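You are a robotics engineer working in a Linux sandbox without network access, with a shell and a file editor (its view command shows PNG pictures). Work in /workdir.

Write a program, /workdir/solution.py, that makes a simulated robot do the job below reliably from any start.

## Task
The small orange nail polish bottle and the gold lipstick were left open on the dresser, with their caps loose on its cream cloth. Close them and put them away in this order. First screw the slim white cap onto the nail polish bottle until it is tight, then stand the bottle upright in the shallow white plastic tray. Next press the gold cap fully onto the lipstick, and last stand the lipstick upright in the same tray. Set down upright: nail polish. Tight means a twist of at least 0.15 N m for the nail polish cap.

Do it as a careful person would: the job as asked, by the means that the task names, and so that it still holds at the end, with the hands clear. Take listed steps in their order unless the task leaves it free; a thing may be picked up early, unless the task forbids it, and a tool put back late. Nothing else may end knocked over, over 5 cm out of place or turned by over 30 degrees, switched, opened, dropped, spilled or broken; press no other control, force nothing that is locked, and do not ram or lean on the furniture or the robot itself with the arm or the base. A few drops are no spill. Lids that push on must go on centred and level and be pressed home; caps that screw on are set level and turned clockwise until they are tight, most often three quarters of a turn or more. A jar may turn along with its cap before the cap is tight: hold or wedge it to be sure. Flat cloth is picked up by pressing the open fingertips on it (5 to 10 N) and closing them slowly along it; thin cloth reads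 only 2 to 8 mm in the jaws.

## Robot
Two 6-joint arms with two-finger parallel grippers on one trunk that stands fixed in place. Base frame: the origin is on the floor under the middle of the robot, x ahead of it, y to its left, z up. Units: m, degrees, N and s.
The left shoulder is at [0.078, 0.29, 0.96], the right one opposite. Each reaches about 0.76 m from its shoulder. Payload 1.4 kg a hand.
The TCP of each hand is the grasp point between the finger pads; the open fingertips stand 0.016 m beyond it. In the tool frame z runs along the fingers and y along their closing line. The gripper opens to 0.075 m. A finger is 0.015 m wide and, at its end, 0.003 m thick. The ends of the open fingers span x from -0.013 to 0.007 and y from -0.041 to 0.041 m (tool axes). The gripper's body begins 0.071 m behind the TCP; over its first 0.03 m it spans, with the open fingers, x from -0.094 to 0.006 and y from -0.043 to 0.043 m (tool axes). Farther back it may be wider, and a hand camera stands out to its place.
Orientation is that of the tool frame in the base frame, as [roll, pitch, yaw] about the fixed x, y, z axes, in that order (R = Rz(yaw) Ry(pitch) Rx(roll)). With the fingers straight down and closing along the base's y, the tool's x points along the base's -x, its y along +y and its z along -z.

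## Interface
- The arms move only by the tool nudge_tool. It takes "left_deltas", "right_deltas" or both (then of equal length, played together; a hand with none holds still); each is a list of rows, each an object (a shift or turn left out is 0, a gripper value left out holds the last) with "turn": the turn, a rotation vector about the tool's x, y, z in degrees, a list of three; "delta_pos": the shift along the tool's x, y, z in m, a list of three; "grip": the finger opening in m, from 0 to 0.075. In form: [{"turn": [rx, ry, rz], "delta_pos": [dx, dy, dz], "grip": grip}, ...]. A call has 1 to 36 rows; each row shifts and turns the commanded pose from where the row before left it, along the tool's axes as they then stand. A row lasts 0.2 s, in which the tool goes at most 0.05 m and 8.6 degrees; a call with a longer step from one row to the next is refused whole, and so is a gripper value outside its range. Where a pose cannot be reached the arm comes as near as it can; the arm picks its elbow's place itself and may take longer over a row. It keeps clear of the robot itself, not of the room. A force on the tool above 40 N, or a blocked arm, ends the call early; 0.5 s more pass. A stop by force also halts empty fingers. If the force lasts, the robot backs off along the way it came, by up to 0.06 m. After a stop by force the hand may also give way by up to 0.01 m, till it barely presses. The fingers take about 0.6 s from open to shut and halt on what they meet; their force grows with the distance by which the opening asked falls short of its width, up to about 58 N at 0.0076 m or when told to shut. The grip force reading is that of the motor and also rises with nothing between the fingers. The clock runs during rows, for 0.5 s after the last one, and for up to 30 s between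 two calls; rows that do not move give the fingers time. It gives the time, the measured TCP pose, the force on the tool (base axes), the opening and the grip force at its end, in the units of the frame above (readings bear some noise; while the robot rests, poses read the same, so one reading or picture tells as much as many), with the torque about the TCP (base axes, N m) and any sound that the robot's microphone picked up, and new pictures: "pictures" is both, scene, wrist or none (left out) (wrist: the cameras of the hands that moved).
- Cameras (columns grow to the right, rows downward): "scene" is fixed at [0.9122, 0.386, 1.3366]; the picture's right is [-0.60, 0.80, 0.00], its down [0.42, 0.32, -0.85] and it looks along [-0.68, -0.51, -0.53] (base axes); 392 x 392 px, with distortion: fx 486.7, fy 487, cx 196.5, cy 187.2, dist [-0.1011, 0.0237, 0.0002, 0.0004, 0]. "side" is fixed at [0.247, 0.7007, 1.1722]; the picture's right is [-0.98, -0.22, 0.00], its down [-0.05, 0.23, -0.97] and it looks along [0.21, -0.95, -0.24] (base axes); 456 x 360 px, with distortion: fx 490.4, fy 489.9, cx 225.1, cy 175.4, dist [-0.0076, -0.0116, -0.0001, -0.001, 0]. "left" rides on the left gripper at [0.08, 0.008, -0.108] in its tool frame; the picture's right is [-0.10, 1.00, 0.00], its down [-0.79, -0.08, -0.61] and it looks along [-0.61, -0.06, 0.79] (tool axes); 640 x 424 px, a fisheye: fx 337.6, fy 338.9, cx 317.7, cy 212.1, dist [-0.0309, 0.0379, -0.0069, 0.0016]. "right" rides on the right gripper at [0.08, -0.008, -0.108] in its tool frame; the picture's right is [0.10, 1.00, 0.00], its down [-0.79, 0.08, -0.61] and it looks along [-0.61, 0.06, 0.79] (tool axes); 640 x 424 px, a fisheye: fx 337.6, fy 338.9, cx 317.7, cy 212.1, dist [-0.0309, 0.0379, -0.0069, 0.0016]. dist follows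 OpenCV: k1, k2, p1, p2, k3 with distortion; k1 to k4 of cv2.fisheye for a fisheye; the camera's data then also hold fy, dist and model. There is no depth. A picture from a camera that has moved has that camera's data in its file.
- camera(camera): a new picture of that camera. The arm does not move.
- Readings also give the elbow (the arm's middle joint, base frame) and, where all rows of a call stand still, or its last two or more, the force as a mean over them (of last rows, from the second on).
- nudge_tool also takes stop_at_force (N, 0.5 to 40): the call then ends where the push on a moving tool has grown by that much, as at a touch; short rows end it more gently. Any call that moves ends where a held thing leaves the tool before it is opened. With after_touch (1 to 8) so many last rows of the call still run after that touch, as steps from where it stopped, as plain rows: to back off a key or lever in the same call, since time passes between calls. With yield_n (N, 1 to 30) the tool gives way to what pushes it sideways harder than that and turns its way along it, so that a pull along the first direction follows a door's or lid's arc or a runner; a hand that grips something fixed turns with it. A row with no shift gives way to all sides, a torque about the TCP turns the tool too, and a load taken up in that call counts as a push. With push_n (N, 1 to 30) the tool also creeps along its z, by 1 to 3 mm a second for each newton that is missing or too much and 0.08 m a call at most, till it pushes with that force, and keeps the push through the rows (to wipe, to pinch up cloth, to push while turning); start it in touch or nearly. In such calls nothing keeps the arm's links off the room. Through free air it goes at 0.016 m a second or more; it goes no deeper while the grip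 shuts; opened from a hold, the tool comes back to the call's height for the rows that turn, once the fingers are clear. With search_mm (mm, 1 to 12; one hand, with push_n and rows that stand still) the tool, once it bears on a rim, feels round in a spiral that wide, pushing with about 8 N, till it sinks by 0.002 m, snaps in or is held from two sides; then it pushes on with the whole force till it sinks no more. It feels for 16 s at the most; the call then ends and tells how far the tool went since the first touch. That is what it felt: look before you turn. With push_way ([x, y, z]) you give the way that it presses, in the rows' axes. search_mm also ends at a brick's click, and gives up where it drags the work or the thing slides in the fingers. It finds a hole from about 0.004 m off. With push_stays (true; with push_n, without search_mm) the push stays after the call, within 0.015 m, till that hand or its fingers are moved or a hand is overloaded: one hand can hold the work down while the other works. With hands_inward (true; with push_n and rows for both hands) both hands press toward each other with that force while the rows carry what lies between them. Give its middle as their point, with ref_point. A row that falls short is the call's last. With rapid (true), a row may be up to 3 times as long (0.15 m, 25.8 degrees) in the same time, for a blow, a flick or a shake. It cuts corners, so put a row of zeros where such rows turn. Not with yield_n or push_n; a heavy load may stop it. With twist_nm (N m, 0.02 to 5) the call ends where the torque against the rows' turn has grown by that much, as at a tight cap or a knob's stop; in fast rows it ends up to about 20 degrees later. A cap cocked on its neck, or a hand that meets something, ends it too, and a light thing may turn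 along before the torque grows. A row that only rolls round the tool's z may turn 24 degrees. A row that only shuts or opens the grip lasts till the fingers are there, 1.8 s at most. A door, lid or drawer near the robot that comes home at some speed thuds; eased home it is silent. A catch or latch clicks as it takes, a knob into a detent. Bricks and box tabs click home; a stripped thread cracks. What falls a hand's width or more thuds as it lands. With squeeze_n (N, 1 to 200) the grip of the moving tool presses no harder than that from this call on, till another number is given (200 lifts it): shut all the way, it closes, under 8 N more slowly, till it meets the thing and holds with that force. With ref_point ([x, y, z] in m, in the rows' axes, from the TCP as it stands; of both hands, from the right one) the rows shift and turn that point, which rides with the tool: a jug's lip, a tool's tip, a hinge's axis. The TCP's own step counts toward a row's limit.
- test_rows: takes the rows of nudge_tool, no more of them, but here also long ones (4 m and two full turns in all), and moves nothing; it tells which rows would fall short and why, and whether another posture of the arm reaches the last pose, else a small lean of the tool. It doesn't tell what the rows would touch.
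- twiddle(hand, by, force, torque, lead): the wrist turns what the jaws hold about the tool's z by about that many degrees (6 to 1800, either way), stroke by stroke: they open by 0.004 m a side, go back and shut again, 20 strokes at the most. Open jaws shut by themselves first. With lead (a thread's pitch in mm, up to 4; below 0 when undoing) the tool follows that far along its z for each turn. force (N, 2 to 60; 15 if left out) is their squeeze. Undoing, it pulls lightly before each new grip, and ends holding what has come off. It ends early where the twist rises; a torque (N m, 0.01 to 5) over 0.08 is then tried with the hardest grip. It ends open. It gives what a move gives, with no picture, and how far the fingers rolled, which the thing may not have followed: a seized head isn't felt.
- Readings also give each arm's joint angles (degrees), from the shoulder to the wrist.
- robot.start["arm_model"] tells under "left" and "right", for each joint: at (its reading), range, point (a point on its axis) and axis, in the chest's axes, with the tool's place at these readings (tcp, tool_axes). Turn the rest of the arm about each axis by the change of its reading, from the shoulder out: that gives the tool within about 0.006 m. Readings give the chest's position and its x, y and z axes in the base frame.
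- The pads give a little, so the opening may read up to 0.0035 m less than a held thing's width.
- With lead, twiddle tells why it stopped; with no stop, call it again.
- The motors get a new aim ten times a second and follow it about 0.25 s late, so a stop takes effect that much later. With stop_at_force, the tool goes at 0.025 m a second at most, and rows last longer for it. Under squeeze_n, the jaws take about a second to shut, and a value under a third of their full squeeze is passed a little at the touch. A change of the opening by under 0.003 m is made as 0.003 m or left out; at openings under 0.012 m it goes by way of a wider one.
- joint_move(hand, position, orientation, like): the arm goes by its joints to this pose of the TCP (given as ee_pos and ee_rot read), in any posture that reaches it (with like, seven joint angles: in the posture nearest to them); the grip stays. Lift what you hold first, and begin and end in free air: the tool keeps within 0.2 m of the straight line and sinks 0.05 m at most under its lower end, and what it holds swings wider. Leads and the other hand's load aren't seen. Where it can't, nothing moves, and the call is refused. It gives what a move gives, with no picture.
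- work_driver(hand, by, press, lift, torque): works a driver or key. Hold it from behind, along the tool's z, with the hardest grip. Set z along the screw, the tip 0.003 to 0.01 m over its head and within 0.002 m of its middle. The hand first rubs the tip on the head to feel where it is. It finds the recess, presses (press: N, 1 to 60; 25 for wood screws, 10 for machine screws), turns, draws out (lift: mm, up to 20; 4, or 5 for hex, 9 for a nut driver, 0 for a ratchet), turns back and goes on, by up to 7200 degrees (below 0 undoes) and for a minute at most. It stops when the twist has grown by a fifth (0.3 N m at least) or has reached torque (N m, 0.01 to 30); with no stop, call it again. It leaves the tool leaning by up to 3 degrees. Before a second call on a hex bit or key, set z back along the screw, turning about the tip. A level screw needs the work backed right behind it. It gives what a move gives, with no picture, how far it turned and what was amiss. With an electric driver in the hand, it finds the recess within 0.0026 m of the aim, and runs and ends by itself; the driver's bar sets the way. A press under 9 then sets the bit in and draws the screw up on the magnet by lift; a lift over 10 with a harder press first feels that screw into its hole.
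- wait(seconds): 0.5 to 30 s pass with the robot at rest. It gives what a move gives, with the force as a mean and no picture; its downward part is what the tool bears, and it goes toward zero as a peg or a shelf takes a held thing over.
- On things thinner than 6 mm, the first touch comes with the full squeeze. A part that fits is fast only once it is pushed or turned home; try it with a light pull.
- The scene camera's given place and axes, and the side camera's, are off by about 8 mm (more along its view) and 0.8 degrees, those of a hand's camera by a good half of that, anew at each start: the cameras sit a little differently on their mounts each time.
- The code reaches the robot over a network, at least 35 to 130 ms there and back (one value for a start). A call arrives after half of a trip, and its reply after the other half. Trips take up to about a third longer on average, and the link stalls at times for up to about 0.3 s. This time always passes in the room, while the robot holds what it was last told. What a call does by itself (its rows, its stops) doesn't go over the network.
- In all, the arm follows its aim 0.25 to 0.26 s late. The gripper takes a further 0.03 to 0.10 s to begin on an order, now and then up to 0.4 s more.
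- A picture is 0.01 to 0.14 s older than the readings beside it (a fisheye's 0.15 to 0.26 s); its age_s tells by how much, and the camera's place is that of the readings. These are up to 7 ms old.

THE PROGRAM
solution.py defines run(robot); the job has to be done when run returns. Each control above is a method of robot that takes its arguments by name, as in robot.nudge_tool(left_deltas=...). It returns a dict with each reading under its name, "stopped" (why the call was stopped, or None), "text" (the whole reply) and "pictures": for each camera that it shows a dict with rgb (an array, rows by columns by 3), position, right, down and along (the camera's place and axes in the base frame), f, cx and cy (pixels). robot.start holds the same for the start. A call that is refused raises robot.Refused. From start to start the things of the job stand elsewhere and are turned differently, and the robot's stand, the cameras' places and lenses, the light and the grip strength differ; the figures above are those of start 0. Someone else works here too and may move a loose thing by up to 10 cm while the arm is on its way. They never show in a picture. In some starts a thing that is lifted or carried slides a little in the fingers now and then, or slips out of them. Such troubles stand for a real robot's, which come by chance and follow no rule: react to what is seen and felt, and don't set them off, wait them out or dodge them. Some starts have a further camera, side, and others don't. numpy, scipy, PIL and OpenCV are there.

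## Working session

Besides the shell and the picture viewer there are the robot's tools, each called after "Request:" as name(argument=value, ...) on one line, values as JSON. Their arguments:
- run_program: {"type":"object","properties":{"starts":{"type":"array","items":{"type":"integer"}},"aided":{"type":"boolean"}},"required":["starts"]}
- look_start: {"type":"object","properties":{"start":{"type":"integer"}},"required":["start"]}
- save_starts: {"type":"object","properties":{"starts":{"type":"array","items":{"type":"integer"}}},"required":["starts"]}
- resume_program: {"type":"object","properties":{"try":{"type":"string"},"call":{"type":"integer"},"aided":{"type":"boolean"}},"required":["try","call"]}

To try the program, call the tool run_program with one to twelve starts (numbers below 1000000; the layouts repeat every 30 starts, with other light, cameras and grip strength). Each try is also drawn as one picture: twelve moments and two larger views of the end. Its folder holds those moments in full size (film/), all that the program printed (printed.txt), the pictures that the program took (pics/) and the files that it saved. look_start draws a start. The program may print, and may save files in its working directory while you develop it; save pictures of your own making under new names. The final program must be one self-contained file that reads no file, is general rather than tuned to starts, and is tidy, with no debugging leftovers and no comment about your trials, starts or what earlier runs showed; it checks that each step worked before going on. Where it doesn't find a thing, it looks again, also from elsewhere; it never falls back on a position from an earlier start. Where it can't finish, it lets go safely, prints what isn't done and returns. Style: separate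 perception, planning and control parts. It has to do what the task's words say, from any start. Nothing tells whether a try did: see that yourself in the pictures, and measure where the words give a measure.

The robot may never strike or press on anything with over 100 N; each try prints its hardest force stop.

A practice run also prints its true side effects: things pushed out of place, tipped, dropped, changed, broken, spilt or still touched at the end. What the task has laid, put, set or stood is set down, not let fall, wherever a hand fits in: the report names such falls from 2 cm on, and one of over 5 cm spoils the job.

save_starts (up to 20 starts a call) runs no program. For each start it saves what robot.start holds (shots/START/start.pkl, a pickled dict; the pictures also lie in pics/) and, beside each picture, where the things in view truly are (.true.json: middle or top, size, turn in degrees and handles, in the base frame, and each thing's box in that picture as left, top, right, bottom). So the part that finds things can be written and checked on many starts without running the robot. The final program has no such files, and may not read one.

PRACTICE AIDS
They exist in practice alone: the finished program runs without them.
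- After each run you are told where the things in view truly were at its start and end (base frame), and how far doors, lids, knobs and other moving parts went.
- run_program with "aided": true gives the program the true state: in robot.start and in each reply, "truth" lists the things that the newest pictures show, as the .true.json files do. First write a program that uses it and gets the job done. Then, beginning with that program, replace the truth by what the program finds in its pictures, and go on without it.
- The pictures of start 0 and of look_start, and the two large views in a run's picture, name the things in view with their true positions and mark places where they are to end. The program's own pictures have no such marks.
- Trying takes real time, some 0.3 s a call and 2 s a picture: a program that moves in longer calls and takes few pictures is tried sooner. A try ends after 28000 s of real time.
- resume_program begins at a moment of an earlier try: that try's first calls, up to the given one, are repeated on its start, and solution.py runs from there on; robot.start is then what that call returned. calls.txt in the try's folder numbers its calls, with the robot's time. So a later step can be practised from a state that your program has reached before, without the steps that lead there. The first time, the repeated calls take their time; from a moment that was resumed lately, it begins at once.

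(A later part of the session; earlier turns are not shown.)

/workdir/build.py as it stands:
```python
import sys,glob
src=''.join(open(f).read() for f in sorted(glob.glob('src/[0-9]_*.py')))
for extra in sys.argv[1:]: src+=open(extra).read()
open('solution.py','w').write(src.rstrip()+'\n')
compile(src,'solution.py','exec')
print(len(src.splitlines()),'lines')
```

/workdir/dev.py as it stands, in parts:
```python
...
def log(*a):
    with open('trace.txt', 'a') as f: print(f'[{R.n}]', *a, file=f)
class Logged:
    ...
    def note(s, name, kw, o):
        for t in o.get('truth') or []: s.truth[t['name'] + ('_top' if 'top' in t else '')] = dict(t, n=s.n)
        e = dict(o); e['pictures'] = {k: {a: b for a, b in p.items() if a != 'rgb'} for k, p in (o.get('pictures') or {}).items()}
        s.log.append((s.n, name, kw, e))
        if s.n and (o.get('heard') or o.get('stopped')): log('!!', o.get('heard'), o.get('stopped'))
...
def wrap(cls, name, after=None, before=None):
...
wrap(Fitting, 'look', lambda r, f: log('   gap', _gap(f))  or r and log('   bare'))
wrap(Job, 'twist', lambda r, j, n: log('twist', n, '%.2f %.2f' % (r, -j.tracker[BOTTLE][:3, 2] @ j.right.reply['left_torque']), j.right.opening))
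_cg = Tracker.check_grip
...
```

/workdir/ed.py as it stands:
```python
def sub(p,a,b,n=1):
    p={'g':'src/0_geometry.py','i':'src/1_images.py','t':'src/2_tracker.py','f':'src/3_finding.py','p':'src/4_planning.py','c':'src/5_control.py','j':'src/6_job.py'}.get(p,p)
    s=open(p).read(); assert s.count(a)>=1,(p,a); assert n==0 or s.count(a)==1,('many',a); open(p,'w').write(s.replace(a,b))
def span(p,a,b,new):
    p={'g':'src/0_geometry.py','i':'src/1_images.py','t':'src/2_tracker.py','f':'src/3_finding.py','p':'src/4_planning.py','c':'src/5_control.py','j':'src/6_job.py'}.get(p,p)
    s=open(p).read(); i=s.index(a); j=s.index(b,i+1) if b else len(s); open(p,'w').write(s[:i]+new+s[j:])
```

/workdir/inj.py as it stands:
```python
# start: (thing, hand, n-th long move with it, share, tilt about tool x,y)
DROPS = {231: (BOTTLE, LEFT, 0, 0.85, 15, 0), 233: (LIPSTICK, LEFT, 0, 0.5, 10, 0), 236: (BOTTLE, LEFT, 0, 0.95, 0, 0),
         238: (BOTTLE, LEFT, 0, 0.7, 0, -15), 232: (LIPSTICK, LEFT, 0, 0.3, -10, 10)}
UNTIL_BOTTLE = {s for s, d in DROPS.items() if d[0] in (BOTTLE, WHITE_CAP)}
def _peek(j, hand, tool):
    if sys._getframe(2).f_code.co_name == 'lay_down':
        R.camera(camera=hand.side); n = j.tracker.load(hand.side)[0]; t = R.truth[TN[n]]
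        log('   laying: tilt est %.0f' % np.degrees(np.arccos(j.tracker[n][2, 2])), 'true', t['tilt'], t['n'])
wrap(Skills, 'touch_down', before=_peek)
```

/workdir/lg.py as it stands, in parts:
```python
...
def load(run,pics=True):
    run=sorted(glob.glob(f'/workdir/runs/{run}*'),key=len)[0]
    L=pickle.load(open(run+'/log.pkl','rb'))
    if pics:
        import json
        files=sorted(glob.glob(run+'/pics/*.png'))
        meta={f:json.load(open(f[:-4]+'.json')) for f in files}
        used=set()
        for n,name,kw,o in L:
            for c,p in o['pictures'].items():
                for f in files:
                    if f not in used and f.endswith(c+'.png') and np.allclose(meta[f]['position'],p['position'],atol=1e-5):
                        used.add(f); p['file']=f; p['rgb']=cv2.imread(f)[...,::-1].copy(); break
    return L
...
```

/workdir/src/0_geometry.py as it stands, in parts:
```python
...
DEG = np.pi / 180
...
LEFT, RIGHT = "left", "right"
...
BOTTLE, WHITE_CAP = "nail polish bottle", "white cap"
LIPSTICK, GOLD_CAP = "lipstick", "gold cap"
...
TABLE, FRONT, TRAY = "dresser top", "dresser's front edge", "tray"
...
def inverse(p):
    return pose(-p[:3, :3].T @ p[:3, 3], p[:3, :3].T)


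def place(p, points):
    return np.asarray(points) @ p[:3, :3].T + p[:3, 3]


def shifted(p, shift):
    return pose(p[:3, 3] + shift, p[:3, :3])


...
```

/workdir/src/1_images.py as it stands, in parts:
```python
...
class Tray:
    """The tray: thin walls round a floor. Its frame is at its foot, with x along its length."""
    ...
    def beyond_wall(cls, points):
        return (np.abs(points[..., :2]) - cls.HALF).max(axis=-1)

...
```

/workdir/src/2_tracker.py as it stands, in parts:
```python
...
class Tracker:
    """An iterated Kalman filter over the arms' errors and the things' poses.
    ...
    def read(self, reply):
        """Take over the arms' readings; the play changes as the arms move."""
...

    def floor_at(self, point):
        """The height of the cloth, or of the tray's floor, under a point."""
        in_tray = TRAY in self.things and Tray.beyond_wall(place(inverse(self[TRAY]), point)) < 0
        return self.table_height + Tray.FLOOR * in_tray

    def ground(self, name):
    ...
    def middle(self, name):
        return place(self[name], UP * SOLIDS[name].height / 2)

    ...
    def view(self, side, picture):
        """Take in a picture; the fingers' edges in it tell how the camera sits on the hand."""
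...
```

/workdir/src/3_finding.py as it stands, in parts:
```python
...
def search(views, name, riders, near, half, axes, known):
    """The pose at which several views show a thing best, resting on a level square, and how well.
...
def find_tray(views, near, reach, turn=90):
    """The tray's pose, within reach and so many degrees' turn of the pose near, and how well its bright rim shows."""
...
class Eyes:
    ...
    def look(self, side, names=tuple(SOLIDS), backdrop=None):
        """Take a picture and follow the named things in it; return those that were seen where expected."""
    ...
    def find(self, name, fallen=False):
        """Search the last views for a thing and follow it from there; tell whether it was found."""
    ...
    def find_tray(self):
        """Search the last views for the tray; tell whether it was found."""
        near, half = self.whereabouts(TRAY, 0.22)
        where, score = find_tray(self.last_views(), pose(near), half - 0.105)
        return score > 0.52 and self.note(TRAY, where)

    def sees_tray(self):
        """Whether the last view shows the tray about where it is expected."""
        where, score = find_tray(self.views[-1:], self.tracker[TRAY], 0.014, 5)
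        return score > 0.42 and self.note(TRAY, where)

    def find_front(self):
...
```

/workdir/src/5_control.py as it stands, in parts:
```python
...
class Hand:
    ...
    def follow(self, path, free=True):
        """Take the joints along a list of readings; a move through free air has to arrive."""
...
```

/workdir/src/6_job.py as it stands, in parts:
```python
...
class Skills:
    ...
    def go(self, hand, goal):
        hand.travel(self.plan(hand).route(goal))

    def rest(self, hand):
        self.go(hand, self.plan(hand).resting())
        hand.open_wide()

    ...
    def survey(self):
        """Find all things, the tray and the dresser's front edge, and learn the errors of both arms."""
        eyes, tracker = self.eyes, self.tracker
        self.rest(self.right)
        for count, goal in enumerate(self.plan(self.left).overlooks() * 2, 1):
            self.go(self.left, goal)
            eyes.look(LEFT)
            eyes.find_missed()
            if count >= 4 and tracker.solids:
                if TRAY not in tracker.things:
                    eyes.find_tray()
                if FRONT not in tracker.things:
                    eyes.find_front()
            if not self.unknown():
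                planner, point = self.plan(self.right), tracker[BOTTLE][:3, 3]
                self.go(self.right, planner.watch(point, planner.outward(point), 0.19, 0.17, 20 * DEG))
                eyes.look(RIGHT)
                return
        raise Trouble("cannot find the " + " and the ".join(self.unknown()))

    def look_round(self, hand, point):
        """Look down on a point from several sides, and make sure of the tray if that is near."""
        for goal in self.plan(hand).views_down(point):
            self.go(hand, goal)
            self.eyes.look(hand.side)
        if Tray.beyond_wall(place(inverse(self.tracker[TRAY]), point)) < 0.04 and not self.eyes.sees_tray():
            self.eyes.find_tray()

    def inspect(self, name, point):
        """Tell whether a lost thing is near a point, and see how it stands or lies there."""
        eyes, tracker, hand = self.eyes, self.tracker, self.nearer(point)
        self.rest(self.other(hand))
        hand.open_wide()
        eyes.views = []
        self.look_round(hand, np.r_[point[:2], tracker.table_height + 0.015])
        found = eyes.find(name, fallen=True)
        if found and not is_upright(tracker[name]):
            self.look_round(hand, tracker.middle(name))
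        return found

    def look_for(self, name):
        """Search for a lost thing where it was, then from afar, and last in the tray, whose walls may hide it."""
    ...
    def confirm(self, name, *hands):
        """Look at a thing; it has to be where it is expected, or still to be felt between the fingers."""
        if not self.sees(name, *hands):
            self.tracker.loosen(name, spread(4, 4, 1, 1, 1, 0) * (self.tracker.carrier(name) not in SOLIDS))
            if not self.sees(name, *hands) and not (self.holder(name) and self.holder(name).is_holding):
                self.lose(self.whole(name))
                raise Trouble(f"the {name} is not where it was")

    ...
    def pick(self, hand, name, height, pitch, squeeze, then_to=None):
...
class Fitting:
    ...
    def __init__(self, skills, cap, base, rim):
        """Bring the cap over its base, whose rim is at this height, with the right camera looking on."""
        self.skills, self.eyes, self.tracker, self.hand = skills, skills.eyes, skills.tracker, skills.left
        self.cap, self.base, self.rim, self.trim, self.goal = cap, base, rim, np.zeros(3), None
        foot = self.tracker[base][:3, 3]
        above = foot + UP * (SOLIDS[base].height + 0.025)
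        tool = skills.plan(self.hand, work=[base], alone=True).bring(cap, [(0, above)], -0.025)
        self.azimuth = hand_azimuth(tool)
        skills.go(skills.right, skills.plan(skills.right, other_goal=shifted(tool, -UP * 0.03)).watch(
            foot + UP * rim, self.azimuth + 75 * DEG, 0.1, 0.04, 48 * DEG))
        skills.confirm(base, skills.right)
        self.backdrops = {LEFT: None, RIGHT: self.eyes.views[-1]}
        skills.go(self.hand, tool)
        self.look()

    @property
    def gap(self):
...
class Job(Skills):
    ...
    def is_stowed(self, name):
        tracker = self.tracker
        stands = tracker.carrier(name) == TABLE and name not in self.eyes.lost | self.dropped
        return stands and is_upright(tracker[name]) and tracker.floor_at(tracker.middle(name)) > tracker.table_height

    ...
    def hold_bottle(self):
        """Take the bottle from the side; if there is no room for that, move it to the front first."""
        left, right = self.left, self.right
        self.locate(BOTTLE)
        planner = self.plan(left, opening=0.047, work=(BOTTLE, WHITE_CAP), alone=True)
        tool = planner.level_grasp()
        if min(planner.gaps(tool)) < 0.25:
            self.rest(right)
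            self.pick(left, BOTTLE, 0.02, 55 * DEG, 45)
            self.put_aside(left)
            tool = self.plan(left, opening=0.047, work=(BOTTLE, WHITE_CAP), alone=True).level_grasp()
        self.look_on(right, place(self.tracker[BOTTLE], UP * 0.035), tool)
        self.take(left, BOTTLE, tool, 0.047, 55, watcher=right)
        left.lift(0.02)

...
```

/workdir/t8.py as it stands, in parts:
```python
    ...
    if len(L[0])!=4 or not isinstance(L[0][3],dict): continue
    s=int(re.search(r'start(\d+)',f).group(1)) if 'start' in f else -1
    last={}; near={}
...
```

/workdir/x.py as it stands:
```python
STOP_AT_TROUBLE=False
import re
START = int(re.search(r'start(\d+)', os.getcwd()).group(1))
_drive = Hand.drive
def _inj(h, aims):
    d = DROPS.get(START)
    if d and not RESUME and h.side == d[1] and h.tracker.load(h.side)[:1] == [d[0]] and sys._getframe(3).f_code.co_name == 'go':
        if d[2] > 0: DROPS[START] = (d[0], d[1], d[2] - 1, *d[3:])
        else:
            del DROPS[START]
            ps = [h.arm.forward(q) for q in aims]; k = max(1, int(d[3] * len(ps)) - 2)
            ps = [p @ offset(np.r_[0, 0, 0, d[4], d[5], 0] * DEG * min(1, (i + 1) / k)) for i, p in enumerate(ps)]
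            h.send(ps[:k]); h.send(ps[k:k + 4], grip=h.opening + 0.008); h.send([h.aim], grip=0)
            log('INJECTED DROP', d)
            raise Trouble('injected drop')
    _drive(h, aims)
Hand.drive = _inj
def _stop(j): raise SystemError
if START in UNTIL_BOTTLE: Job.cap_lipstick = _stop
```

View /workdir/pics/a.png

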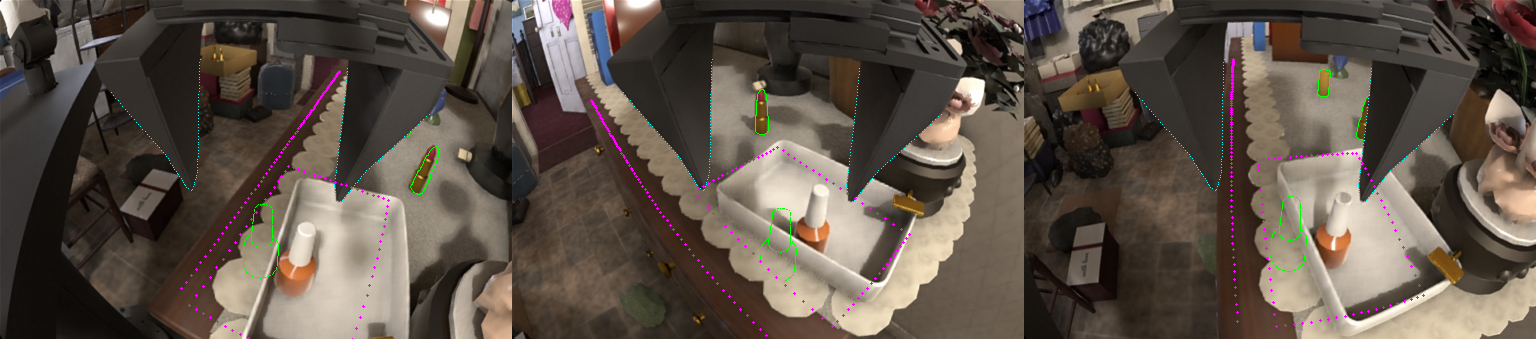

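```bash
cd /workdir && cat > t9.py <<'EOF'
from lg import *
import re
out=[]
for f in sorted(glob.glob('runs/03[1-7]*/trace.txt')+glob.glob('runs/029*/trace.txt')):
    ns=[int(m) for m in re.findall(r'\[(\d+)\]    tray 1',open(f).read())]
    if not ns: continue
    try:
        L=load(f.split('/')[1]); by={l[0]:l for l in L}
        st=pickle.load(open('shots/%d/start.pkl'%(int(re.search(r'start(\d+)',f).group(1))%30),'rb'))
        for n in ns:
            o=by[n][3]; (side,p),=o['pictures'].items(); T=Tracker(st); T.__dict__.update(o['tracker']); v=T.view(side,p); T.follow(v,T.solids)
            w,s=find_tray([v],T[TRAY],0.014,5); w2,s2=find_tray([v],T[TRAY],0.11,30)
            out.append((s,s2))
            if s2>s+0.02: print(f.split('/')[1],n,'%.2f %.2f'%(s,s2),((w2-w)[:2,3]*1e3).round())
    except Exception as e: print(f,repr(e)[:60])
out=np.array(out); print(len(out),np.percentile(out[:,0],[0,5,50,100]))
EOF
OMP_NUM_THREADS=1 python3 t9.py 2>&1 | tail -40
```

```text
032_start220 230 0.31 0.34 [-14. -16.]
035_start222 566 0.56 0.68 [ 4. -2.]
035_start233 297 0.23 0.27 [ 7. -7.]
035_start233 331 0.23 0.27 [33. 35.]
035_start233 362 0.23 0.27 [ 7. -7.]
035_start233 396 0.24 0.27 [ 6. -6.]
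035_start233 462 0.22 0.28 [ 4. -9.]
035_start233 498 0.23 0.28 [ 5. -9.]
037_start236 115 0.55 0.77 [ 26. -23.]
037_start236 144 0.31 0.78 [ 45. -47.]
222 [0.22 0.53 0.68 0.88]
```

```bash
cd /workdir && cat > e3.py <<'EOF'
from ed import *
sub('f','''        """Whether the last view shows the tray about where it is expected."""
        where, score = find_tray(self.views[-1:], self.tracker[TRAY], 0.014, 5)
        return score > 0.42 and self.note(TRAY, where)
''','''        """Whether the last view shows the tray about where it is expected, and not better elsewhere."""
        where, score = find_tray(self.views[-1:], self.tracker[TRAY], 0.014, 5)
        rival = find_tray(self.views[-1:], self.tracker[TRAY], 0.11, 30)[1]
        return score > max(0.42, rival - 0.07) and self.note(TRAY, where)
''')
sub('t','''    def floor_at(self, point):
        """The height of the cloth, or of the tray's floor, under a point."""
        in_tray = TRAY in self.things and Tray.beyond_wall(place(inverse(self[TRAY]), point)) < 0
        return self.table_height + Tray.FLOOR * in_tray
''','''    def is_over_tray(self, point, margin=0.0):
        return TRAY in self.things and Tray.beyond_wall(place(inverse(self[TRAY]), point)) < margin

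    def floor_at(self, point):
        """The height of the cloth, or of the tray's floor, under a point."""
        return self.table_height + Tray.FLOOR * self.is_over_tray(point)
''')
sub('j','''        if Tray.beyond_wall(place(inverse(self.tracker[TRAY]), point)) < 0.04 and not self.eyes.sees_tray():''','''        if self.tracker.is_over_tray(point, 0.04) and not self.eyes.sees_tray():''')
sub('j','''tracker.floor_at(tracker.middle(name)) > tracker.table_height''','''tracker.is_over_tray(tracker.middle(name))''')
sub('j','''            self.pick(left, BOTTLE, 0.02, 55 * DEG, 45)
''','''            height, pitch = (0.058, 25) if self.tracker.is_over_tray(self.tracker.middle(BOTTLE), 0.03) else (0.02, 55)
            self.pick(left, BOTTLE, height, pitch * DEG, 45)
''')
EOF
python3 e3.py
cat > mv.py <<'EOF'


# start: list of (moment, thing, along, inset) : the belief is shifted
MOVES = {240: [('pick', WHITE_CAP, 0.06, 0.03), ('Fitting', LIPSTICK, -0.05, -0.04)],
         241: [('Fitting', BOTTLE, 0.08, 0.0), ('pick', GOLD_CAP, -0.05, -0.06), ('stow', TRAY, 0.05, 0.0)],
         242: [('hold_bottle', BOTTLE, 0.07, 0.01), ('stow_lipstick', TRAY, -0.04, 0.01)],
         243: [('pick', WHITE_CAP, -0.02, 0.02), ('Fitting', BOTTLE, -0.02, 0.015), ('pick', GOLD_CAP, 0.0, -0.03), ('Fitting', LIPSTICK, 0.025, 0.0)],
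         244: [('pick', WHITE_CAP, -0.09, 0.04), ('stow', TRAY, -0.09, 0.02), ('Fitting', LIPSTICK, 0.06, -0.08)],
         }
def _mover(moment):
    def f(j, *a, **k):
        s = a[0] if moment == 'Fitting' else j; T = s.tracker
        for m in list(MOVES.get(START, [])):
            if m[0] == moment and (moment in ('hold_bottle', 'stow', 'stow_lipstick') or any(isinstance(x, str) and x == m[1] for x in a)):
                MOVES[START].remove(m); d = T[FRONT][:3, :3] @ [m[3], m[2], 0] * [1, 1, 0]
                for n in [m[1]] + ([BOTTLE] if moment == 'stow_lipstick' else []):
                    T.things[n] = (T.things[n][0], shifted(T.things[n][1], d))
                log('INJECTED MOVE', m)
    return f
for _m in ('pick', 'hold_bottle', 'stow', 'stow_lipstick'): wrap(Job, _m, before=_mover(_m))
wrap(Fitting, '__init__', before=_mover('Fitting'))
EOF
python3 build.py dev.py inj.py x.py mv.py
```

```text
2410 lines
```

Request:
run_program(starts=[236,240,241,242,243,244], aided=true)

```text
start 236: the program ran to its end; ended at 371 s after 247 calls; force stops 0; side effects: nail polish was dropped, not set down; nail polish was let fall 7 cm into its place; picture: runs/038_start236/film.png
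truly, at the start (base frame, m): nail polish middle [0.525, -0.048, 0.824], turned 103.0 degrees; pod tray top [0.391, -0.161, 0.806], turned 42.0 degrees; lipstick middle [0.576, -0.129, 0.835], turned -48.0 degrees; music box winding key middle [0.393, -0.265, 0.842], turned to -0.0 degrees (shut 0.0, open 360.0); pod tray middle [0.391, -0.161, 0.819], turned 42.0 degrees; music box swan middle [0.464, -0.301, 0.915], turned to 0.1 degrees (shut 0.0, open 360.0); music box middle [0.465, -0.303, 0.835], turned -118.0 degrees; silk flower basket middle [0.587, -0.314, 0.961], turned -48.0 degrees; nail polish cap middle [0.6, 0.054, 0.818], turned -48.0 degrees
truly, at the end (base frame, m): nail polish middle [0.356, -0.177, 0.828], turned 92.0 degrees; pod tray top [0.383, -0.154, 0.806], turned 38.0 degrees; lipstick middle [0.576, -0.129, 0.835], turned -48.0 degrees; nail polish cap middle [0.356, -0.177, 0.859], turned 18.0 degrees; pod tray middle [0.383, -0.154, 0.819], turned 38.0 degrees; music box winding key middle [0.393, -0.265, 0.842], turned to 0.0 degrees (shut 0.0, open 360.0); music box swan middle [0.464, -0.301, 0.915], turned to 0.1 degrees (shut 0.0, open 360.0); music box middle [0.465, -0.303, 0.835], turned -118.0 degrees; silk flower basket middle [0.587, -0.314, 0.961], turned -48.0 degrees; dresser top right drawer middle [0.547, -0.111, 0.623], slid to 0.0 (shut 0.0, open 0.349); lipstick cap middle [0.667, -0.02, 0.824], turned -48.0 degrees; dresser lamp knob middle [0.712, -0.125, 0.82], turned to 0.0 degrees (shut 0.0, open 90.0); lace runner middle [0.736, -0.055, 0.801], turned -48.0 degrees; dresser lamp middle [0.757, -0.175, 1.031], turned -138.0 degrees
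truly, parts that move: music box winding key turns from 0 (shut) to 360 (open) degrees: -0 at the start, -0 to -0 on the way, 0 at the end; music box swan turns from 0 (shut) to 360 (open) degrees: 0.1 at the start, 0.1 to 0.1 on the way, 0.1 at the end; dresser lamp knob turns from 0 (shut) to 90 (open) degrees: 0 at the start, 0 to 0 on the way, 0 at the end; dresser top right drawer slides from 0 (shut) to 349 (open) mm: 0 at the start, 0 to 0 on the way, 0 at the end
Trying to screw the white cap tight: injected drop
calls 247 cpu 36

start 240: the program ran to its end; ended at 544 s after 331 calls; force stops 0; side effects: none; picture: runs/038_start240/film.png
truly, at the start (base frame, m): nail polish middle [0.498, 0.042, 0.824], turned 34.0 degrees; pod tray top [0.376, -0.111, 0.806], turned -146.0 degrees; lipstick middle [0.57, -0.04, 0.835], turned -131.0 degrees; pod tray middle [0.376, -0.111, 0.819], turned -146.0 degrees; music box winding key middle [0.403, -0.201, 0.842], turned to -0.0 degrees (shut 0.0, open 360.0); music box swan middle [0.474, -0.236, 0.915], turned to 0.1 degrees (shut 0.0, open 360.0); music box middle [0.476, -0.238, 0.835], turned -117.0 degrees; nail polish cap middle [0.604, 0.122, 0.818], turned -47.0 degrees; lipstick cap middle [0.672, 0.049, 0.824], turned -47.0 degrees; silk flower basket middle [0.598, -0.247, 0.961], turned -47.0 degrees
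truly, at the end (base frame, m): nail polish middle [0.348, -0.134, 0.828], turned 50.0 degrees; pod tray top [0.376, -0.111, 0.806], turned -146.0 degrees; lipstick middle [0.41, -0.094, 0.839], turned -157.0 degrees; nail polish cap middle [0.348, -0.134, 0.859], turned 41.0 degrees; music box winding key middle [0.403, -0.201, 0.842], turned to -0.0 degrees (shut 0.0, open 360.0); lipstick cap middle [0.41, -0.094, 0.855], turned -58.0 degrees; pod tray middle [0.376, -0.111, 0.819], turned -146.0 degrees; music box swan middle [0.475, -0.236, 0.915], turned to 0.1 degrees (shut 0.0, open 360.0); music box middle [0.476, -0.238, 0.835], turned -117.0 degrees; silk flower basket middle [0.598, -0.247, 0.961], turned -47.0 degrees
truly, parts that move: music box winding key turns from 0 (shut) to 360 (open) degrees: -0 at the start, -0 to -0 on the way, -0 at the end; music box swan turns from 0 (shut) to 360 (open) degrees: 0.1 at the start, 0.1 to 0.1 on the way, 0.1 at the end; dresser lamp knob turns from 0 (shut) to 90 (open) degrees: 0 at the start, 0 to 0 on the way, 0 at the end; dresser top right drawer slides from 0 (shut) to 349 (open) mm: 0 at the start, 0 to 0 on the way, 0 at the end; dresser top left drawer slides from 0 (shut) to 349 (open) mm: 0 at the start, 0 to 0 on the way, 0 at the end
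Trying to set the white cap on the nail polish: the white cap is not where it was
Trying to set the gold cap on the lipstick: the lipstick is not where it was
Done.
calls 331 cpu 50

start 241: the program ran to its end; ended at 515 s after 331 calls; force stops 0; side effects: none; picture: runs/038_start241/film.png
truly, at the start (base frame, m): nail polish middle [0.477, -0.027, 0.824], turned 153.0 degrees; pod tray top [0.383, -0.135, 0.806], turned 42.0 degrees; lipstick middle [0.569, -0.102, 0.835], turned -48.0 degrees; music box winding key middle [0.386, -0.238, 0.842], turned to -0.0 degrees (shut 0.0, open 360.0); pod tray middle [0.383, -0.135, 0.819], turned 42.0 degrees; music box swan middle [0.456, -0.275, 0.915], turned to 0.1 degrees (shut 0.0, open 360.0); music box middle [0.457, -0.276, 0.835], turned -118.0 degrees; silk flower basket middle [0.58, -0.288, 0.961], turned -48.0 degrees; nail polish cap middle [0.593, 0.081, 0.818], turned -48.0 degrees; lipstick cap middle [0.66, 0.007, 0.824], turned -48.0 degrees
truly, at the end (base frame, m): nail polish middle [0.358, -0.159, 0.828], turned 156.0 degrees; pod tray top [0.383, -0.135, 0.806], turned 42.0 degrees; lipstick middle [0.412, -0.113, 0.839], turned -60.0 degrees; nail polish cap middle [0.358, -0.159, 0.859], turned 29.0 degrees; music box winding key middle [0.386, -0.238, 0.842], turned to 0.0 degrees (shut 0.0, open 360.0); lipstick cap middle [0.412, -0.113, 0.855], turned -60.0 degrees; music box swan middle [0.456, -0.275, 0.915], turned to 0.1 degrees (shut 0.0, open 360.0); pod tray middle [0.383, -0.135, 0.819], turned 42.0 degrees; music box middle [0.457, -0.276, 0.835], turned -118.0 degrees; silk flower basket middle [0.58, -0.288, 0.961], turned -48.0 degrees
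truly, parts that move: music box winding key turns from 0 (shut) to 360 (open) degrees: -0 at the start, -0 to -0 on the way, 0 at the end; music box swan turns from 0 (shut) to 360 (open) degrees: 0.1 at the start, 0.1 to 0.1 on the way, 0.1 at the end; dresser lamp knob turns from 0 (shut) to 90 (open) degrees: 0 at the start, 0 to 0 on the way, 0 at the end; dresser top right drawer slides from 0 (shut) to 349 (open) mm: 0 at the start, 0 to 0 on the way, 0 at the end; dresser top left drawer slides from 0 (shut) to 349 (open) mm: 0 at the start, 0 to 0 on the way, 0 at the end
Trying to set the white cap on the nail polish: the nail polish bottle is not where it was
Trying to set the gold cap on the lipstick: the gold cap is not where it was
Done.
calls 331 cpu 47

start 242: the program ran to its end; ended at 454 s after 276 calls; force stops 0; side effects: none; picture: runs/038_start242/film.png
truly, at the start (base frame, m): nail polish middle [0.519, 0.122, 0.824], turned -22.0 degrees; pod tray top [0.444, -0.028, 0.806], turned 51.0 degrees; lipstick middle [0.575, 0.016, 0.835], turned 19.0 degrees; music box winding key middle [0.462, -0.13, 0.842], turned to -0.0 degrees (shut 0.0, open 360.0); pod tray middle [0.444, -0.028, 0.819], turned 51.0 degrees; music box swan middle [0.537, -0.155, 0.915], turned to 0.1 degrees (shut 0.0, open 360.0); music box middle [0.538, -0.157, 0.835], turned -109.0 degrees; nail polish cap middle [0.619, 0.217, 0.818], turned -39.0 degrees; lipstick cap middle [0.696, 0.154, 0.824], turned -39.0 degrees
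truly, at the end (base frame, m): nail polish middle [0.424, -0.058, 0.828], turned -16.0 degrees; pod tray top [0.444, -0.028, 0.806], turned 51.0 degrees; lipstick middle [0.467, -0.008, 0.839], turned 11.0 degrees; nail polish cap middle [0.424, -0.058, 0.859], turned 50.0 degrees; music box winding key middle [0.462, -0.13, 0.842], turned to -0.0 degrees (shut 0.0, open 360.0); music box swan middle [0.537, -0.155, 0.915], turned to 0.1 degrees (shut 0.0, open 360.0); lipstick cap middle [0.467, -0.008, 0.855], turned -66.0 degrees; pod tray middle [0.444, -0.028, 0.819], turned 51.0 degrees; music box middle [0.538, -0.157, 0.835], turned -109.0 degrees
truly, parts that move: music box winding key turns from 0 (shut) to 360 (open) degrees: -0 at the start, -0 to -0 on the way, -0 at the end; music box swan turns from 0 (shut) to 360 (open) degrees: 0.1 at the start, 0.1 to 0.1 on the way, 0.1 at the end; dresser lamp knob turns from 0 (shut) to 90 (open) degrees: 0 at the start, 0 to 0 on the way, 0 at the end; dresser top right drawer slides from 0 (shut) to 349 (open) mm: 0 at the start, 0 to 0 on the way, 0 at the end; dresser top left drawer slides from 0 (shut) to 349 (open) mm: 0 at the start, 0 to 0 on the way, 0 at the end
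Trying to screw the white cap tight: the nail polish bottle is not where it was
Trying to stand the lipstick in the tray: the nail polish bottle is not where it was
Done.
calls 276 cpu 50

start 243: the program ran to its end; ended at 1011 s after 589 calls; force stops 0; side effects: none; picture: runs/038_start243/film.png
truly, at the start (base frame, m): nail polish middle [0.468, -0.054, 0.824], turned 11.0 degrees; pod tray top [0.378, -0.152, 0.806], turned 39.0 degrees; lipstick middle [0.566, -0.13, 0.835], turned -51.0 degrees; music box winding key middle [0.375, -0.256, 0.842], turned to -0.0 degrees (shut 0.0, open 360.0); music box swan middle [0.443, -0.296, 0.915], turned to 0.1 degrees (shut 0.0, open 360.0); pod tray middle [0.378, -0.152, 0.819], turned 39.0 degrees; music box middle [0.444, -0.298, 0.835], turned -121.0 degrees; silk flower basket middle [0.566, -0.316, 0.961], turned -51.0 degrees; nail polish cap middle [0.599, 0.051, 0.818], turned -51.0 degrees; lipstick cap middle [0.662, -0.027, 0.824], turned -51.0 degrees
truly, at the end (base frame, m): nail polish middle [0.353, -0.181, 0.828], turned 21.0 degrees; pod tray top [0.378, -0.153, 0.806], turned 39.0 degrees; lipstick middle [0.41, -0.135, 0.839], turned -76.0 degrees; nail polish cap middle [0.353, -0.181, 0.859], turned 19.0 degrees; music box winding key middle [0.374, -0.257, 0.842], turned to -0.0 degrees (shut 0.0, open 360.0); lipstick cap middle [0.41, -0.135, 0.855], turned -98.0 degrees; pod tray middle [0.378, -0.153, 0.819], turned 39.0 degrees; music box swan middle [0.443, -0.297, 0.915], turned to 0.1 degrees (shut 0.0, open 360.0); music box middle [0.444, -0.299, 0.835], turned -121.0 degrees; silk flower basket middle [0.566, -0.317, 0.961], turned -51.0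 degrees
truly, parts that move: music box winding key turns from 0 (shut) to 360 (open) degrees: -0 at the start, -0 to -0 on the way, -0 at the end; music box swan turns from 0 (shut) to 360 (open) degrees: 0.1 at the start, 0.1 to 0.1 on the way, 0.1 at the end; dresser lamp knob turns from 0 (shut) to 90 (open) degrees: 0 at the start, 0 to 0 on the way, 0 at the end; dresser top right drawer slides from 0 (shut) to 349 (open) mm: 0 at the start, 0 to 0 on the way, 0 at the end; dresser top left drawer slides from 0 (shut) to 349 (open) mm: 0 at the start, 0 to 0 on the way, 0 at the end
Trying to set the white cap on the nail polish: the white cap is not where it was
Trying to set the gold cap on the lipstick: the gold cap is not where it was
Trying to set the gold cap on the lipstick: the left hand is held back
Trying to set the gold cap on the lipstick: the gold cap does not go onto the lipstick
Done.
calls 589 cpu 79

start 244: the program ran to its end; ended at 465 s after 294 calls; force stops 0; side effects: none; picture: runs/038_start244/film.png
truly, at the start (base frame, m): nail polish middle [0.47, 0.039, 0.824], turned 7.0 degrees; pod tray top [0.4, -0.075, 0.806], turned 48.0 degrees; lipstick middle [0.581, -0.022, 0.835], turned -42.0 degrees; music box winding key middle [0.414, -0.177, 0.842], turned to -0.0 degrees (shut 0.0, open 360.0); music box swan middle [0.488, -0.206, 0.915], turned to 0.1 degrees (shut 0.0, open 360.0); pod tray middle [0.4, -0.075, 0.819], turned 48.0 degrees; music box middle [0.489, -0.207, 0.835], turned -112.0 degrees; nail polish cap middle [0.584, 0.163, 0.818], turned -42.0 degrees; silk flower basket middle [0.612, -0.205, 0.961], turned -42.0 degrees; lipstick cap middle [0.659, 0.096, 0.824], turned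 -42.0 degrees
truly, at the end (base frame, m): nail polish middle [0.378, -0.106, 0.828], turned 20.0 degrees; pod tray top [0.4, -0.075, 0.806], turned 48.0 degrees; lipstick middle [0.424, -0.049, 0.839], turned -64.0 degrees; nail polish cap middle [0.378, -0.106, 0.859], turned 37.0 degrees; music box winding key middle [0.414, -0.177, 0.842], turned to 0.0 degrees (shut 0.0, open 360.0); music box swan middle [0.488, -0.206, 0.915], turned to 0.1 degrees (shut 0.0, open 360.0); lipstick cap middle [0.424, -0.049, 0.855], turned -87.0 degrees; pod tray middle [0.4, -0.075, 0.819], turned 48.0 degrees; music box middle [0.489, -0.207, 0.835], turned -112.0 degrees; silk flower basket middle [0.612, -0.205, 0.961], turned -42.0 degrees
truly, parts that move: music box winding key turns from 0 (shut) to 360 (open) degrees: -0 at the start, -0 to -0 on the way, 0 at the end; music box swan turns from 0 (shut) to 360 (open) degrees: 0.1 at the start, 0.1 to 0.1 on the way, 0.1 at the end; dresser lamp knob turns from 0 (shut) to 90 (open) degrees: 0 at the start, 0 to 0 on the way, 0 at the end; dresser top right drawer slides from 0 (shut) to 349 (open) mm: 0 at the start, 0 to 0 on the way, 0 at the end; dresser top left drawer slides from 0 (shut) to 349 (open) mm: 0 at the start, 0 to 0 on the way, 0 at the end
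Trying to set the white cap on the nail polish: the white cap is not where it was
Trying to set the gold cap on the lipstick: the lipstick is not where it was
Done.
calls 294 cpu 48
```

```bash
cd /workdir; grep -n "== \|INJ" runs/038_start243/trace.txt | tail -22; n=$(grep "INJECTED MOVE ('Fitting', 'lip" runs/038_start243/trace.txt | tr -d '[' | cut -d']' -f1); awk -v a=$n '{n=substr($1,2)+0} n>=a && n<=a+75' runs/038_start243/trace.txt | sed -E 's/ F\[[^]]*\]//; s/(B|W)\([^;]*;? ?//g' | cut -c1-150 | head -70
```

```text
25:[11] == cap_bottle cpu 6
26:[11] INJECTED MOVE ('pick', 'white cap', -0.02, 0.02)
32:[15] == get_clear cpu 6
35:[16] == get_clear cpu 7
39:[19] == cap_bottle cpu 7
64:[39] INJECTED MOVE ('Fitting', 'nail polish bottle', -0.02, 0.015)
144:[110] == screw cpu 21
247:[212] == stow_bottle cpu 28
281:[239] == cap_lipstick cpu 32
283:[240] INJECTED MOVE ('pick', 'gold cap', 0.0, -0.03)
289:[244] == get_clear cpu 33
292:[246] == get_clear cpu 34
296:[249] == cap_lipstick cpu 34
317:[263] == get_clear cpu 40
320:[264] == get_clear cpu 40
324:[268] == cap_lipstick cpu 41
336:[283] INJECTED MOVE ('Fitting', 'lipstick', 0.025, 0.0)
479:[457] == get_clear cpu 58
482:[459] == get_clear cpu 59
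494:[471] == cap_lipstick cpu 62
560:[534] == press cpu 70
582:[569] == stow_lipstick cpu 73
[283] INJECTED MOVE ('Fitting', 'lipstick', 0.025, 0.0)
[283]    plan l bring the gold cap to its place (576 -117 933 az-39 p53) crowd 0.00 [ 9.8  9.5  4.2 12.9  1.1 14.3]
[283]    plan r look on (399 -154 889 az12 p48) crowd 0.00 [3.2 9.  2.5 1.7 9.5 1.1 4.5 2.1]
[284] r go t485.5 (399 -156 887 az12 p47) err [-0.2 -1.9 -2.5] w0.0749
[285]    see r L(0.14) 575 -116 833/0 d9,14,-2/0; G(0.93) 644 -23 837/0 d-9,-2,-1/1; 
[286]    see r L(0.84) 573 -129 832/0 d7,1,-3/0; G(0.95) 644 -23 837/0 d-9,-2,-1/1; 
[286]    route 2 [ 9.9  0.7  9.8  4.1  1.3  0.3 14.3  3.7] ['B', 'L', 'W', 'tray', 'dres']
[287] l go t490.1 (576 -117 923 az-39 p53) err [ 0.7 -0.1 -0. ] w0.0186
[288]    see l L(-0.04) 573 -129 832/0 d7,1,-3/0; G(0.83) 576 -117 913/1 d-9,-3,-1/0
[289]    see r L(0.89) 571 -129 832/0 d5,1,-3/0; G(0.90) 576 -116 913/1 d-9,-2,-1/0
[289]    gap [-4.26 13.43 91.44]
[291]    see l L(0.09) 571 -129 832/0 d5,1,-3/0; G(0.89) 572 -127 893/0 d-10,-2,0/1
[292]    see r L(0.90) 569 -129 832/0 d3,1,-3/0; G(0.97) 572 -127 892/0 d-10,-2,-1/1
[292]    gap [ 0.61  3.29 70.77]
[298] rehearsed G [ 0.   0.  68.8] [ 0.21 -0.06 71.  ] trim [-0.5 -1.9  1.7]
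[299] l sink t516.2 (570 -131 889 az-39 p52) err [0.8 1.1 1.2] w0.0186
[299] lowered G [ 0.7  -0.43 57.9 ]
[301]    see l L(0.19) 569 -129 832/0 d5,2,-3/2; G(0.62) 569 -131 874/0 d-10,-3,-1/1
[302]    see r L(0.90) 568 -130 832/0 d4,1,-3/2; G(0.49) 569 -130 875/1 d-10,-2,-0/1
[302]    gap [ 1.21  0.75 52.86]
[308] rehearsed G [-0.2 -0.  52. ] [ 3.32 -0.62 53.09] trim [-4.1  0.3 -1.1]
[309] l sink t537.7 (572 -134 884 az-39 p55) err [ 7.1 -3.2  9.6] w0.0186
[309] lowered G [ 6.44 -0.58 52.81]
[310]    see l L(0.25) 568 -130 832/0 d1,4,-3/5; G(0.50) 572 -134 875/2 d-10,-3,-0/2
[311]    see r L(0.72) 568 -133 832/3 d1,1,-3/5; G(0.60) 572 -134 875/2 d-10,-3,-0/2
[311]    gap [ 5.55  1.45 53.06]
[313]    see l L(0.36) 567 -132 833/0 d1,2,-2/4; G(0.61) 571 -132 875/2 d-10,-2,0/1
[314]    see r L(0.83) 567 -133 833/0 d1,1,-2/4; G(0.49) 570 -132 876/2 d-11,-2,1/1
[314]    gap [ 3.46  2.95 53.12]
[320] rehearsed G [-0.6  0.  52. ] [ 2.2  -0.89 53.46] trim [-5.4  1.8 -5.2]
[321] l sink t559.7 (571 -138 885 az-39 p55) err [ 8.7 -5.5 14.2] w0.0186
[321] lowered G [ 6.99 -1.09 52.98]
[322]    see l L(0.05) 567 -133 833/0 d1,4,-2/7; G(0.47) 570 -137 875/3 d-11,-2,-1/2
[323]    see r L(0.69) 566 -135 833/1 d0,2,-2/7; G(0.56) 570 -137 876/3 d-11,-2,-0/2
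[323]    gap [ 6.06  0.43 53.15]
[325]    see l L(0.30) 566 -134 833/0 d2,1,-2/3; G(0.56) 568 -135 876/2 d-11,-2,1/1
[326]    see r L(0.87) 566 -135 833/0 d2,0,-2/3; G(0.51) 568 -135 876/2 d-11,-2,1/1
[326]    gap [ 2.37  0.7  53.04]
[332] rehearsed G [-1.  0. 52.] [-2.2  -0.98 53.  ] trim [-5.2  2.6 -8.5]
[333] l sink t581.4 (569 -137 885 az-39 p55) err [ 8.  -4.5 17. ] w0.0186
[333] lowered G [ 3.57 -0.05 52.78]
[334]    see l L(0.26) 566 -135 833/0 d2,4,-2/7; G(0.68) 568 -136 875/3 d-10,-1,-1/2
[335]    see r L(0.73) 566 -138 833/4 d2,1,-2/7; G(0.36) 568 -137 876/3 d-10,-2,0/2
[335]    gap [ 3.62  1.01 53.52]
[337]    see l L(0.18) 566 -136 833/0 d3,1,-2/4; G(0.58) 567 -137 876/2 d-11,-3,1/1
[338]    see r L(0.84) 566 -137 833/0 d3,0,-2/4; G(0.53) 567 -136 876/2 d-11,-2,1/1
[338]    gap [ 1.63  1.11 53.4 ]
[344] rehearsed G [ 0.4  0.  52. ] [ 0.39  0.32 52.49] trim [-10.4   4.  -11.5]
[345] l sink t603.1 (568 -138 885 az-39 p56) err [11.3 -5.  19.6] w0.0186
[345] lowered G [ 3.95  0.03 52.74]
[346]    see l L(0.01) 566 -137 833/0 d2,0,-2/3; G(0.50) 568 -138 875/4 d-11,-3,0/3
[347]    see r L(0.84) 565 -137 833/1 d2,-0,-2/3; G(0.43) 568 -138 875/4 d-11,-3,0/3
[347]    gap [ 4.11  0.81 52.84]
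[349]    see l L(0.07) 565 -137 833/0 d5,-2,-2/2; G(0.49) 564 -135 875/3 d-11,-2,0/2
[350]    see r L(0.88) 564 -136 833/0 d4,0,-2/2; G(0.41) 564 -136 875/3 d-11,-3,0/2
[350]    gap [ 0.95  0.26 52.61]
[356] rehearsed G [-0.3  0.5 52. ] [-0.11  0.32 52.99] trim [ -8.9   3.9 -14.3]
[357] l sink t624.9 (566 -138 885 az-39 p56) err [10.4 -5.5 22.9] w0.0186
[357] lowered G [ 4.04  0.05 52.95]
[358]    see l L(0.04) 564 -136 833/0 d2,6,-2/8; G(0.79) 566 -137 875/4 d-10,-1,-1/3
```

```bash
cd /workdir && awk '{n=substr($1,2)+0} n>=255 && n<=276' runs/038_start243/trace.txt | sed -E 's/ F\[[^]]*\]//; s/(B|W)\([^;]*;? ?//g' | cut -c1-170; cat > t6.py <<'EOF'
from lg import *
L=load('038_start243',False)
print([l[3]['text'] for l in L if l[0]==263][0][:520])
import re
for nm,tag in (('white cap','B'),('gold cap','L')):
    out=[]
    for f in sorted(glob.glob('runs/0[23]*/trace.txt')):
        if f<'runs/026': continue
        t=open(f).read(); i=t.find('bring the '+nm)
        if i<0: continue
        m=re.search(r'see l '+tag+r'\(([-0-9.]+)\)',t[i:])
        if m: out.append((float(m.group(1)) if m.group(1)!='-' else 9,f[5:17]))
    print(nm,len(out),sorted(out)[:8],sum(o[0]==9 for o in out))
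EOF
python3 t6.py
```

```text
[255] r go t429.1 (537 -32 921 az15 p32) err [-1.5  0.5 -4.4] w0.0749
[256]    see r L(1.02) 556 -131 834/0 d-10,-1,-1/0; 
[256]    search G 2 1.04 [655. -28. 823.] az0 tilt0 true [[0.662, -0.027, 0.824], 0, 256]
[256]    see r G(1.07) 655 -28 823/0 d-7,-1,-1/0
[256]    plan l take the gold cap (655 -28 835 az-56 p57) crowd 0.23 [15.9  6.  16.3  7.6  1.   1.1 19.   0.5]
[257] l grip t432.6 (227 205 999 az-29 p15)  w0.041
[257]    route 2 [16.8  7.2  2.7 16.9  8.7  9.6  1.3  9.5 -0.1] ['B', 'L', 'G', 'W', 'tray', 'dres']
[258] l go t441.6 (630 7 876 az-56 p57) err [-1.7  0.3 -0.9] w0.041
[259]    see l L(0.76) 556 -131 833/0 d-10,-1,-2/0; G(1.03) 652 -28 823/0 d-10,-1,-1/0; 
[261] l settle t444.8 (640 -6 852 az-55 p57) err [2.2 1.7 0.7] w0.041
[262]    see l L(0.75) 556 -132 833/0 d-10,-2,-2/0; G(0.95) 653 -29 823/0 d-9,-2,-1/0; 
[263] == get_clear cpu 40
[263]    plan r rest (224 -205 1000 az30 p15) crowd 0.00 [ 9.2 18.6 25.1  8.3  6.6 23.2  3.4  7.5  8.4]
[264] r go t451.8 (226 -205 1004 az30 p16) err [ 1.8 -0.1  3.5] w0.0749
[264] == get_clear cpu 40
[266]    plan l rest (225 205 1000 az-30 p15) crowd 0.00 [21.9 24.7 26.4 21.3 14.2 40.7 15.1  7.6  9.2]
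[267] l go t460.3 (227 203 1003 az-30 p16) err [ 2.5 -2.   3.3] w0.041
[268] l grip t461.3 (227 203 1003 az-30 p16)  w0.0749
[268] == cap_lipstick cpu 41
[268]    plan l take the gold cap (653 -29 834 az-29 p53) crowd 0.00 [13.7  4.8 14.1  5.6  2.3  0.9 16.8 10.1]
[269] l grip t462.5 (227 203 1003 az-30 p16)  w0.041
[270] l go t468.3 (619 -7 874 az-29 p52) err [ 1.2  2.3 -4.8] w0.041
[271]    see l L(0.86) 556 -132 833/0 d-10,-2,-2/0; G(1.04) 653 -28 823/0 d-9,-1,-1/0; 
[273] l settle t471.3 (632 -17 853 az-29 p53) err [0.3 0.2 1.3] w0.041
[274]    see l L(0.82) 556 -132 833/0 d-10,-2,-2/0; G(1.01) 653 -29 822/0 d-9,-2,-2/0; 
[276] l settle t475.2 (652 -29 831 az-29 p53) err [-1.3 -0.1 -2.8] w0.041
t: 446.7
left_ee_pos: [0.6565, -0.0219, 0.8521]
left_ee_rot: [173.0, 59.3, 117.0]
left_ft_force: [-8.5, 3.9, 0.0]
left_torque: [-0.01, -0.11, -0.03]
left_width: 0.041
left_grip_force: 0.0
left_joint angles: [23.2, 66.4, 0.0, 48.6, 9.6, 63.1, -21.5]
left_elbow: [0.301, 0.197, 1.066]
left hand out of reach, approached as far as the arm can: row 5 (row 5: the arm would meet the other arm; short by 0.003 m and 0.0 degrees)
right_ee_pos: [0.5437, -0.0239, 0.926]
right_ee_rot: [179.5, 34.0, -165.7]
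right_ft_force: [5.9, 
white cap 83 [(0.79, '027_start135'), (0.8, '026_start13/'), (0.8, '028_start147'), (0.81, '027_start137'), (0.83, '026_start1/t'), (0.84, '027_start139'), (0.85, '026_start115'), (0.85, '027_start128')] 0
gold cap 53 [(-0.04, '038_start243'), (0.85, '028_start144'), (0.86, '028_start141'), (0.9, '026_start13/'), (0.9, '027_start135'), (0.92, '027_start104'), (0.92, '027_start128'), (0.92, '027_start139')] 1
```

```bash
cd /workdir && sed -i 's/sum(o\[0\]==9 for o in out)/[o for o in out if o[0]==9]/' t6.py && python3 t6.py | tail -1 | cut -c230-; cat > e4.py <<'EOF'
from ed import *
sub('j','''        skills.go(self.hand, tool)
        self.look()
''','''        skills.go(self.hand, tool)
        skills.confirm(base, self.hand)
        self.look()
''')
sub('j','''            self.look_round(hand, tracker.middle(name))
        return found
''','''            self.look_round(hand, tracker.middle(name))
        self.rest(hand)
        return found
''')
sub('j','''                self.rest(self.right)
                self.go(self.left, goal)
''','''                self.go(self.left, goal)
''')
EOF
python3 e4.py
```

```text
(no output)
```

```bash
cd /workdir && python3 t6.py | tail -1 | rev | cut -c1-40 | rev; for r in $(python3 t6.py | tail -1 | grep -o "9, '0[0-9]*_start[0-9]*" | cut -d"'" -f2 | tail -1); do grep -A9 -m1 "bring the gold cap" runs/$r/trace.txt | cut -c1-200; done
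```

```text
[200]    plan l bring the gold cap to its place (578 6 937 az-30 p54) crowd 0.00 [ 9.   8.7  3.8 12.7  1.1 14.6]
[200]    plan r look on (438 -48 890 az21 p48) crowd 0.00 [7.4 3.5 2.6 1.7 9.3 1.4 7.1 1.3]
[201] r go t299.2 (439 -48 894 az22 p48) err [ 0.9 -0.3  3.8] F[5.5, 3.2, 0.3] w0.0746
[202]    see r B(-); L(0.97) 577 7 833/0 d-9,11,-2/0; G(0.99) 647 129 837/2 d-12,14,-2/1; W(1.08) 380 -90 860/0 d-7,3,1/0
[202]    route 2 [ 0.6  9.2  9.1  3.6  1.  -0.  14.5  1.6] ['L', 'B', 'W', 'tray', 'dres']
[203] l go t303.8 (579 6 928 az-29 p54) err [0.4 0.  1.1] F[-5.0, 2.8, -1.3] w0.0186
[204]    see l L(-); G(0.40) 578 6 915/0 d-11,9,-2/2
[205]    see r L(0.98) 577 7 833/0 d-9,11,-2/0; G(0.96) 578 6 917/1 d-11,9,-0/2
[205]    gap [ 1.36  0.09 93.63]
[207]    see l L(0.92) 577 7 833/0 d-9,11,-2/0; G(0.41) 578 8 892/0 d-9,11,-1/2bash: rev: command not found
bash: rev: command not found
```

```bash
cd /workdir && cat > e4.py <<'EOF'
from ed import *
sub('j','''        skills.confirm(base, self.hand)
        self.look()
''','''        self.eyes.look(LEFT, (base, cap))
        if self.eyes.missed[base]:
            skills.confirm(base, self.hand)
        self.look()
''')
EOF
python3 e4.py; grep -n "def inspect" -A32 src/6_job.py; export OMP_NUM_THREADS=1; (python3 sim.py 6 7 8 2>&1 | tail -3) & (timeout 500 python3 s1.py 0 2>&1 | tail -22 | cut -c1-200); wait
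```

```text
85:    def inspect(self, name, point):
86-        """Tell whether a lost thing is near a point, and see how it stands or lies there."""
87-        eyes, tracker, hand = self.eyes, self.tracker, self.nearer(point)
88-        self.rest(self.other(hand))
89-        hand.open_wide()
90-        eyes.views = []
91-        self.look_round(hand, np.r_[point[:2], tracker.table_height + 0.015])
92-        found = eyes.find(name, fallen=True)
93-        if found and not is_upright(tracker[name]):
94-            self.look_round(hand, tracker.middle(name))
95-        self.rest(hand)
96-        return found
97-
98-    def look_for(self, name):
99-        """Search for a lost thing where it was, then from afar, and last in the tray, whose walls may hide it."""
100-        def likely_places():
101-            yield self.tracker.middle(name)
102-            for goal in self.plan(self.left).overlooks():
103-                self.go(self.left, goal)
104-                self.eyes.look(LEFT)
105-                if (where := self.eyes.seek(name, fallen=True)) is not None:
106-                    yield where[:3, 3]
107-            yield self.tracker[TRAY][:3, 3]
108-
109-        if not any(self.inspect(name, point) for point in likely_places()):
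110-            raise Trouble(f"cannot find the {name}")
111-
112-    def handle(self, name):
113-        """The part by which a fallen thing is stood up; a closed lipstick can only be gripped by its cap."""
114-        return name if name == BOTTLE else self.with_cap(name)[-1]
115-
116-    def choose_grasp(self, name, part):
117-        """The hand, its pose and its crowding for taking a fallen thing by one of its parts."""
6 t222 
7 t227 tray 11(cap_lipstick:rlook l(532 1 861 az-32 p53))
8 t227 flow 14(cap_lipstick:rlook l(555 -27 927 az-33 p54)) elbow 29(cap_lipstick:ltake l(596 105 1115 az-20 p53))
26 0 | W2:1.02 | | | T0.80/4 H0.80 {'w': 1}
26 104 | W2:1.11 | | | T0.77/5 H0.81 {}
26 13 | W2:0.87 | | | T0.85/2 H0.78 {}
27 0 | W2:1.06 | | | T0.72/4 H0.80 {}
27 128 | W2:0.90 | | | T0.71/6 H0.81 {}
27 130 | W2:0.93 | | | T0.76/4 H0.24 {}
27 135 | W2:0.72 | W3:0.71 | W3:0.89 | T0.89/5 H0.71 {}
27 138 | W2:0.86 | | | T0.77/7 H0.77 {}
28 129 | W2:0.89 | | | T0.85/3 H0.56 {}
28 138 | W2:0.88 | | | T0.83/4 H0.79 {}
28 140 | W2:0.97 | | | T0.73/4 H0.72 {}
28 143 | W2:0.92 | | | T0.82/3 H0.84 {}
28 146 | W2:0.95 | | | T0.77/6 H0.82 {}
```

```bash
cd /workdir && rm -rf src_v5 && cp -r src src_v5 && python3 build.py dev.py && df -h /workdir | tail -1 && du -sh runs
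```

```text
2364 lines
/dev/vda        252G   11G   71G  13% /
8.1G	runs
```

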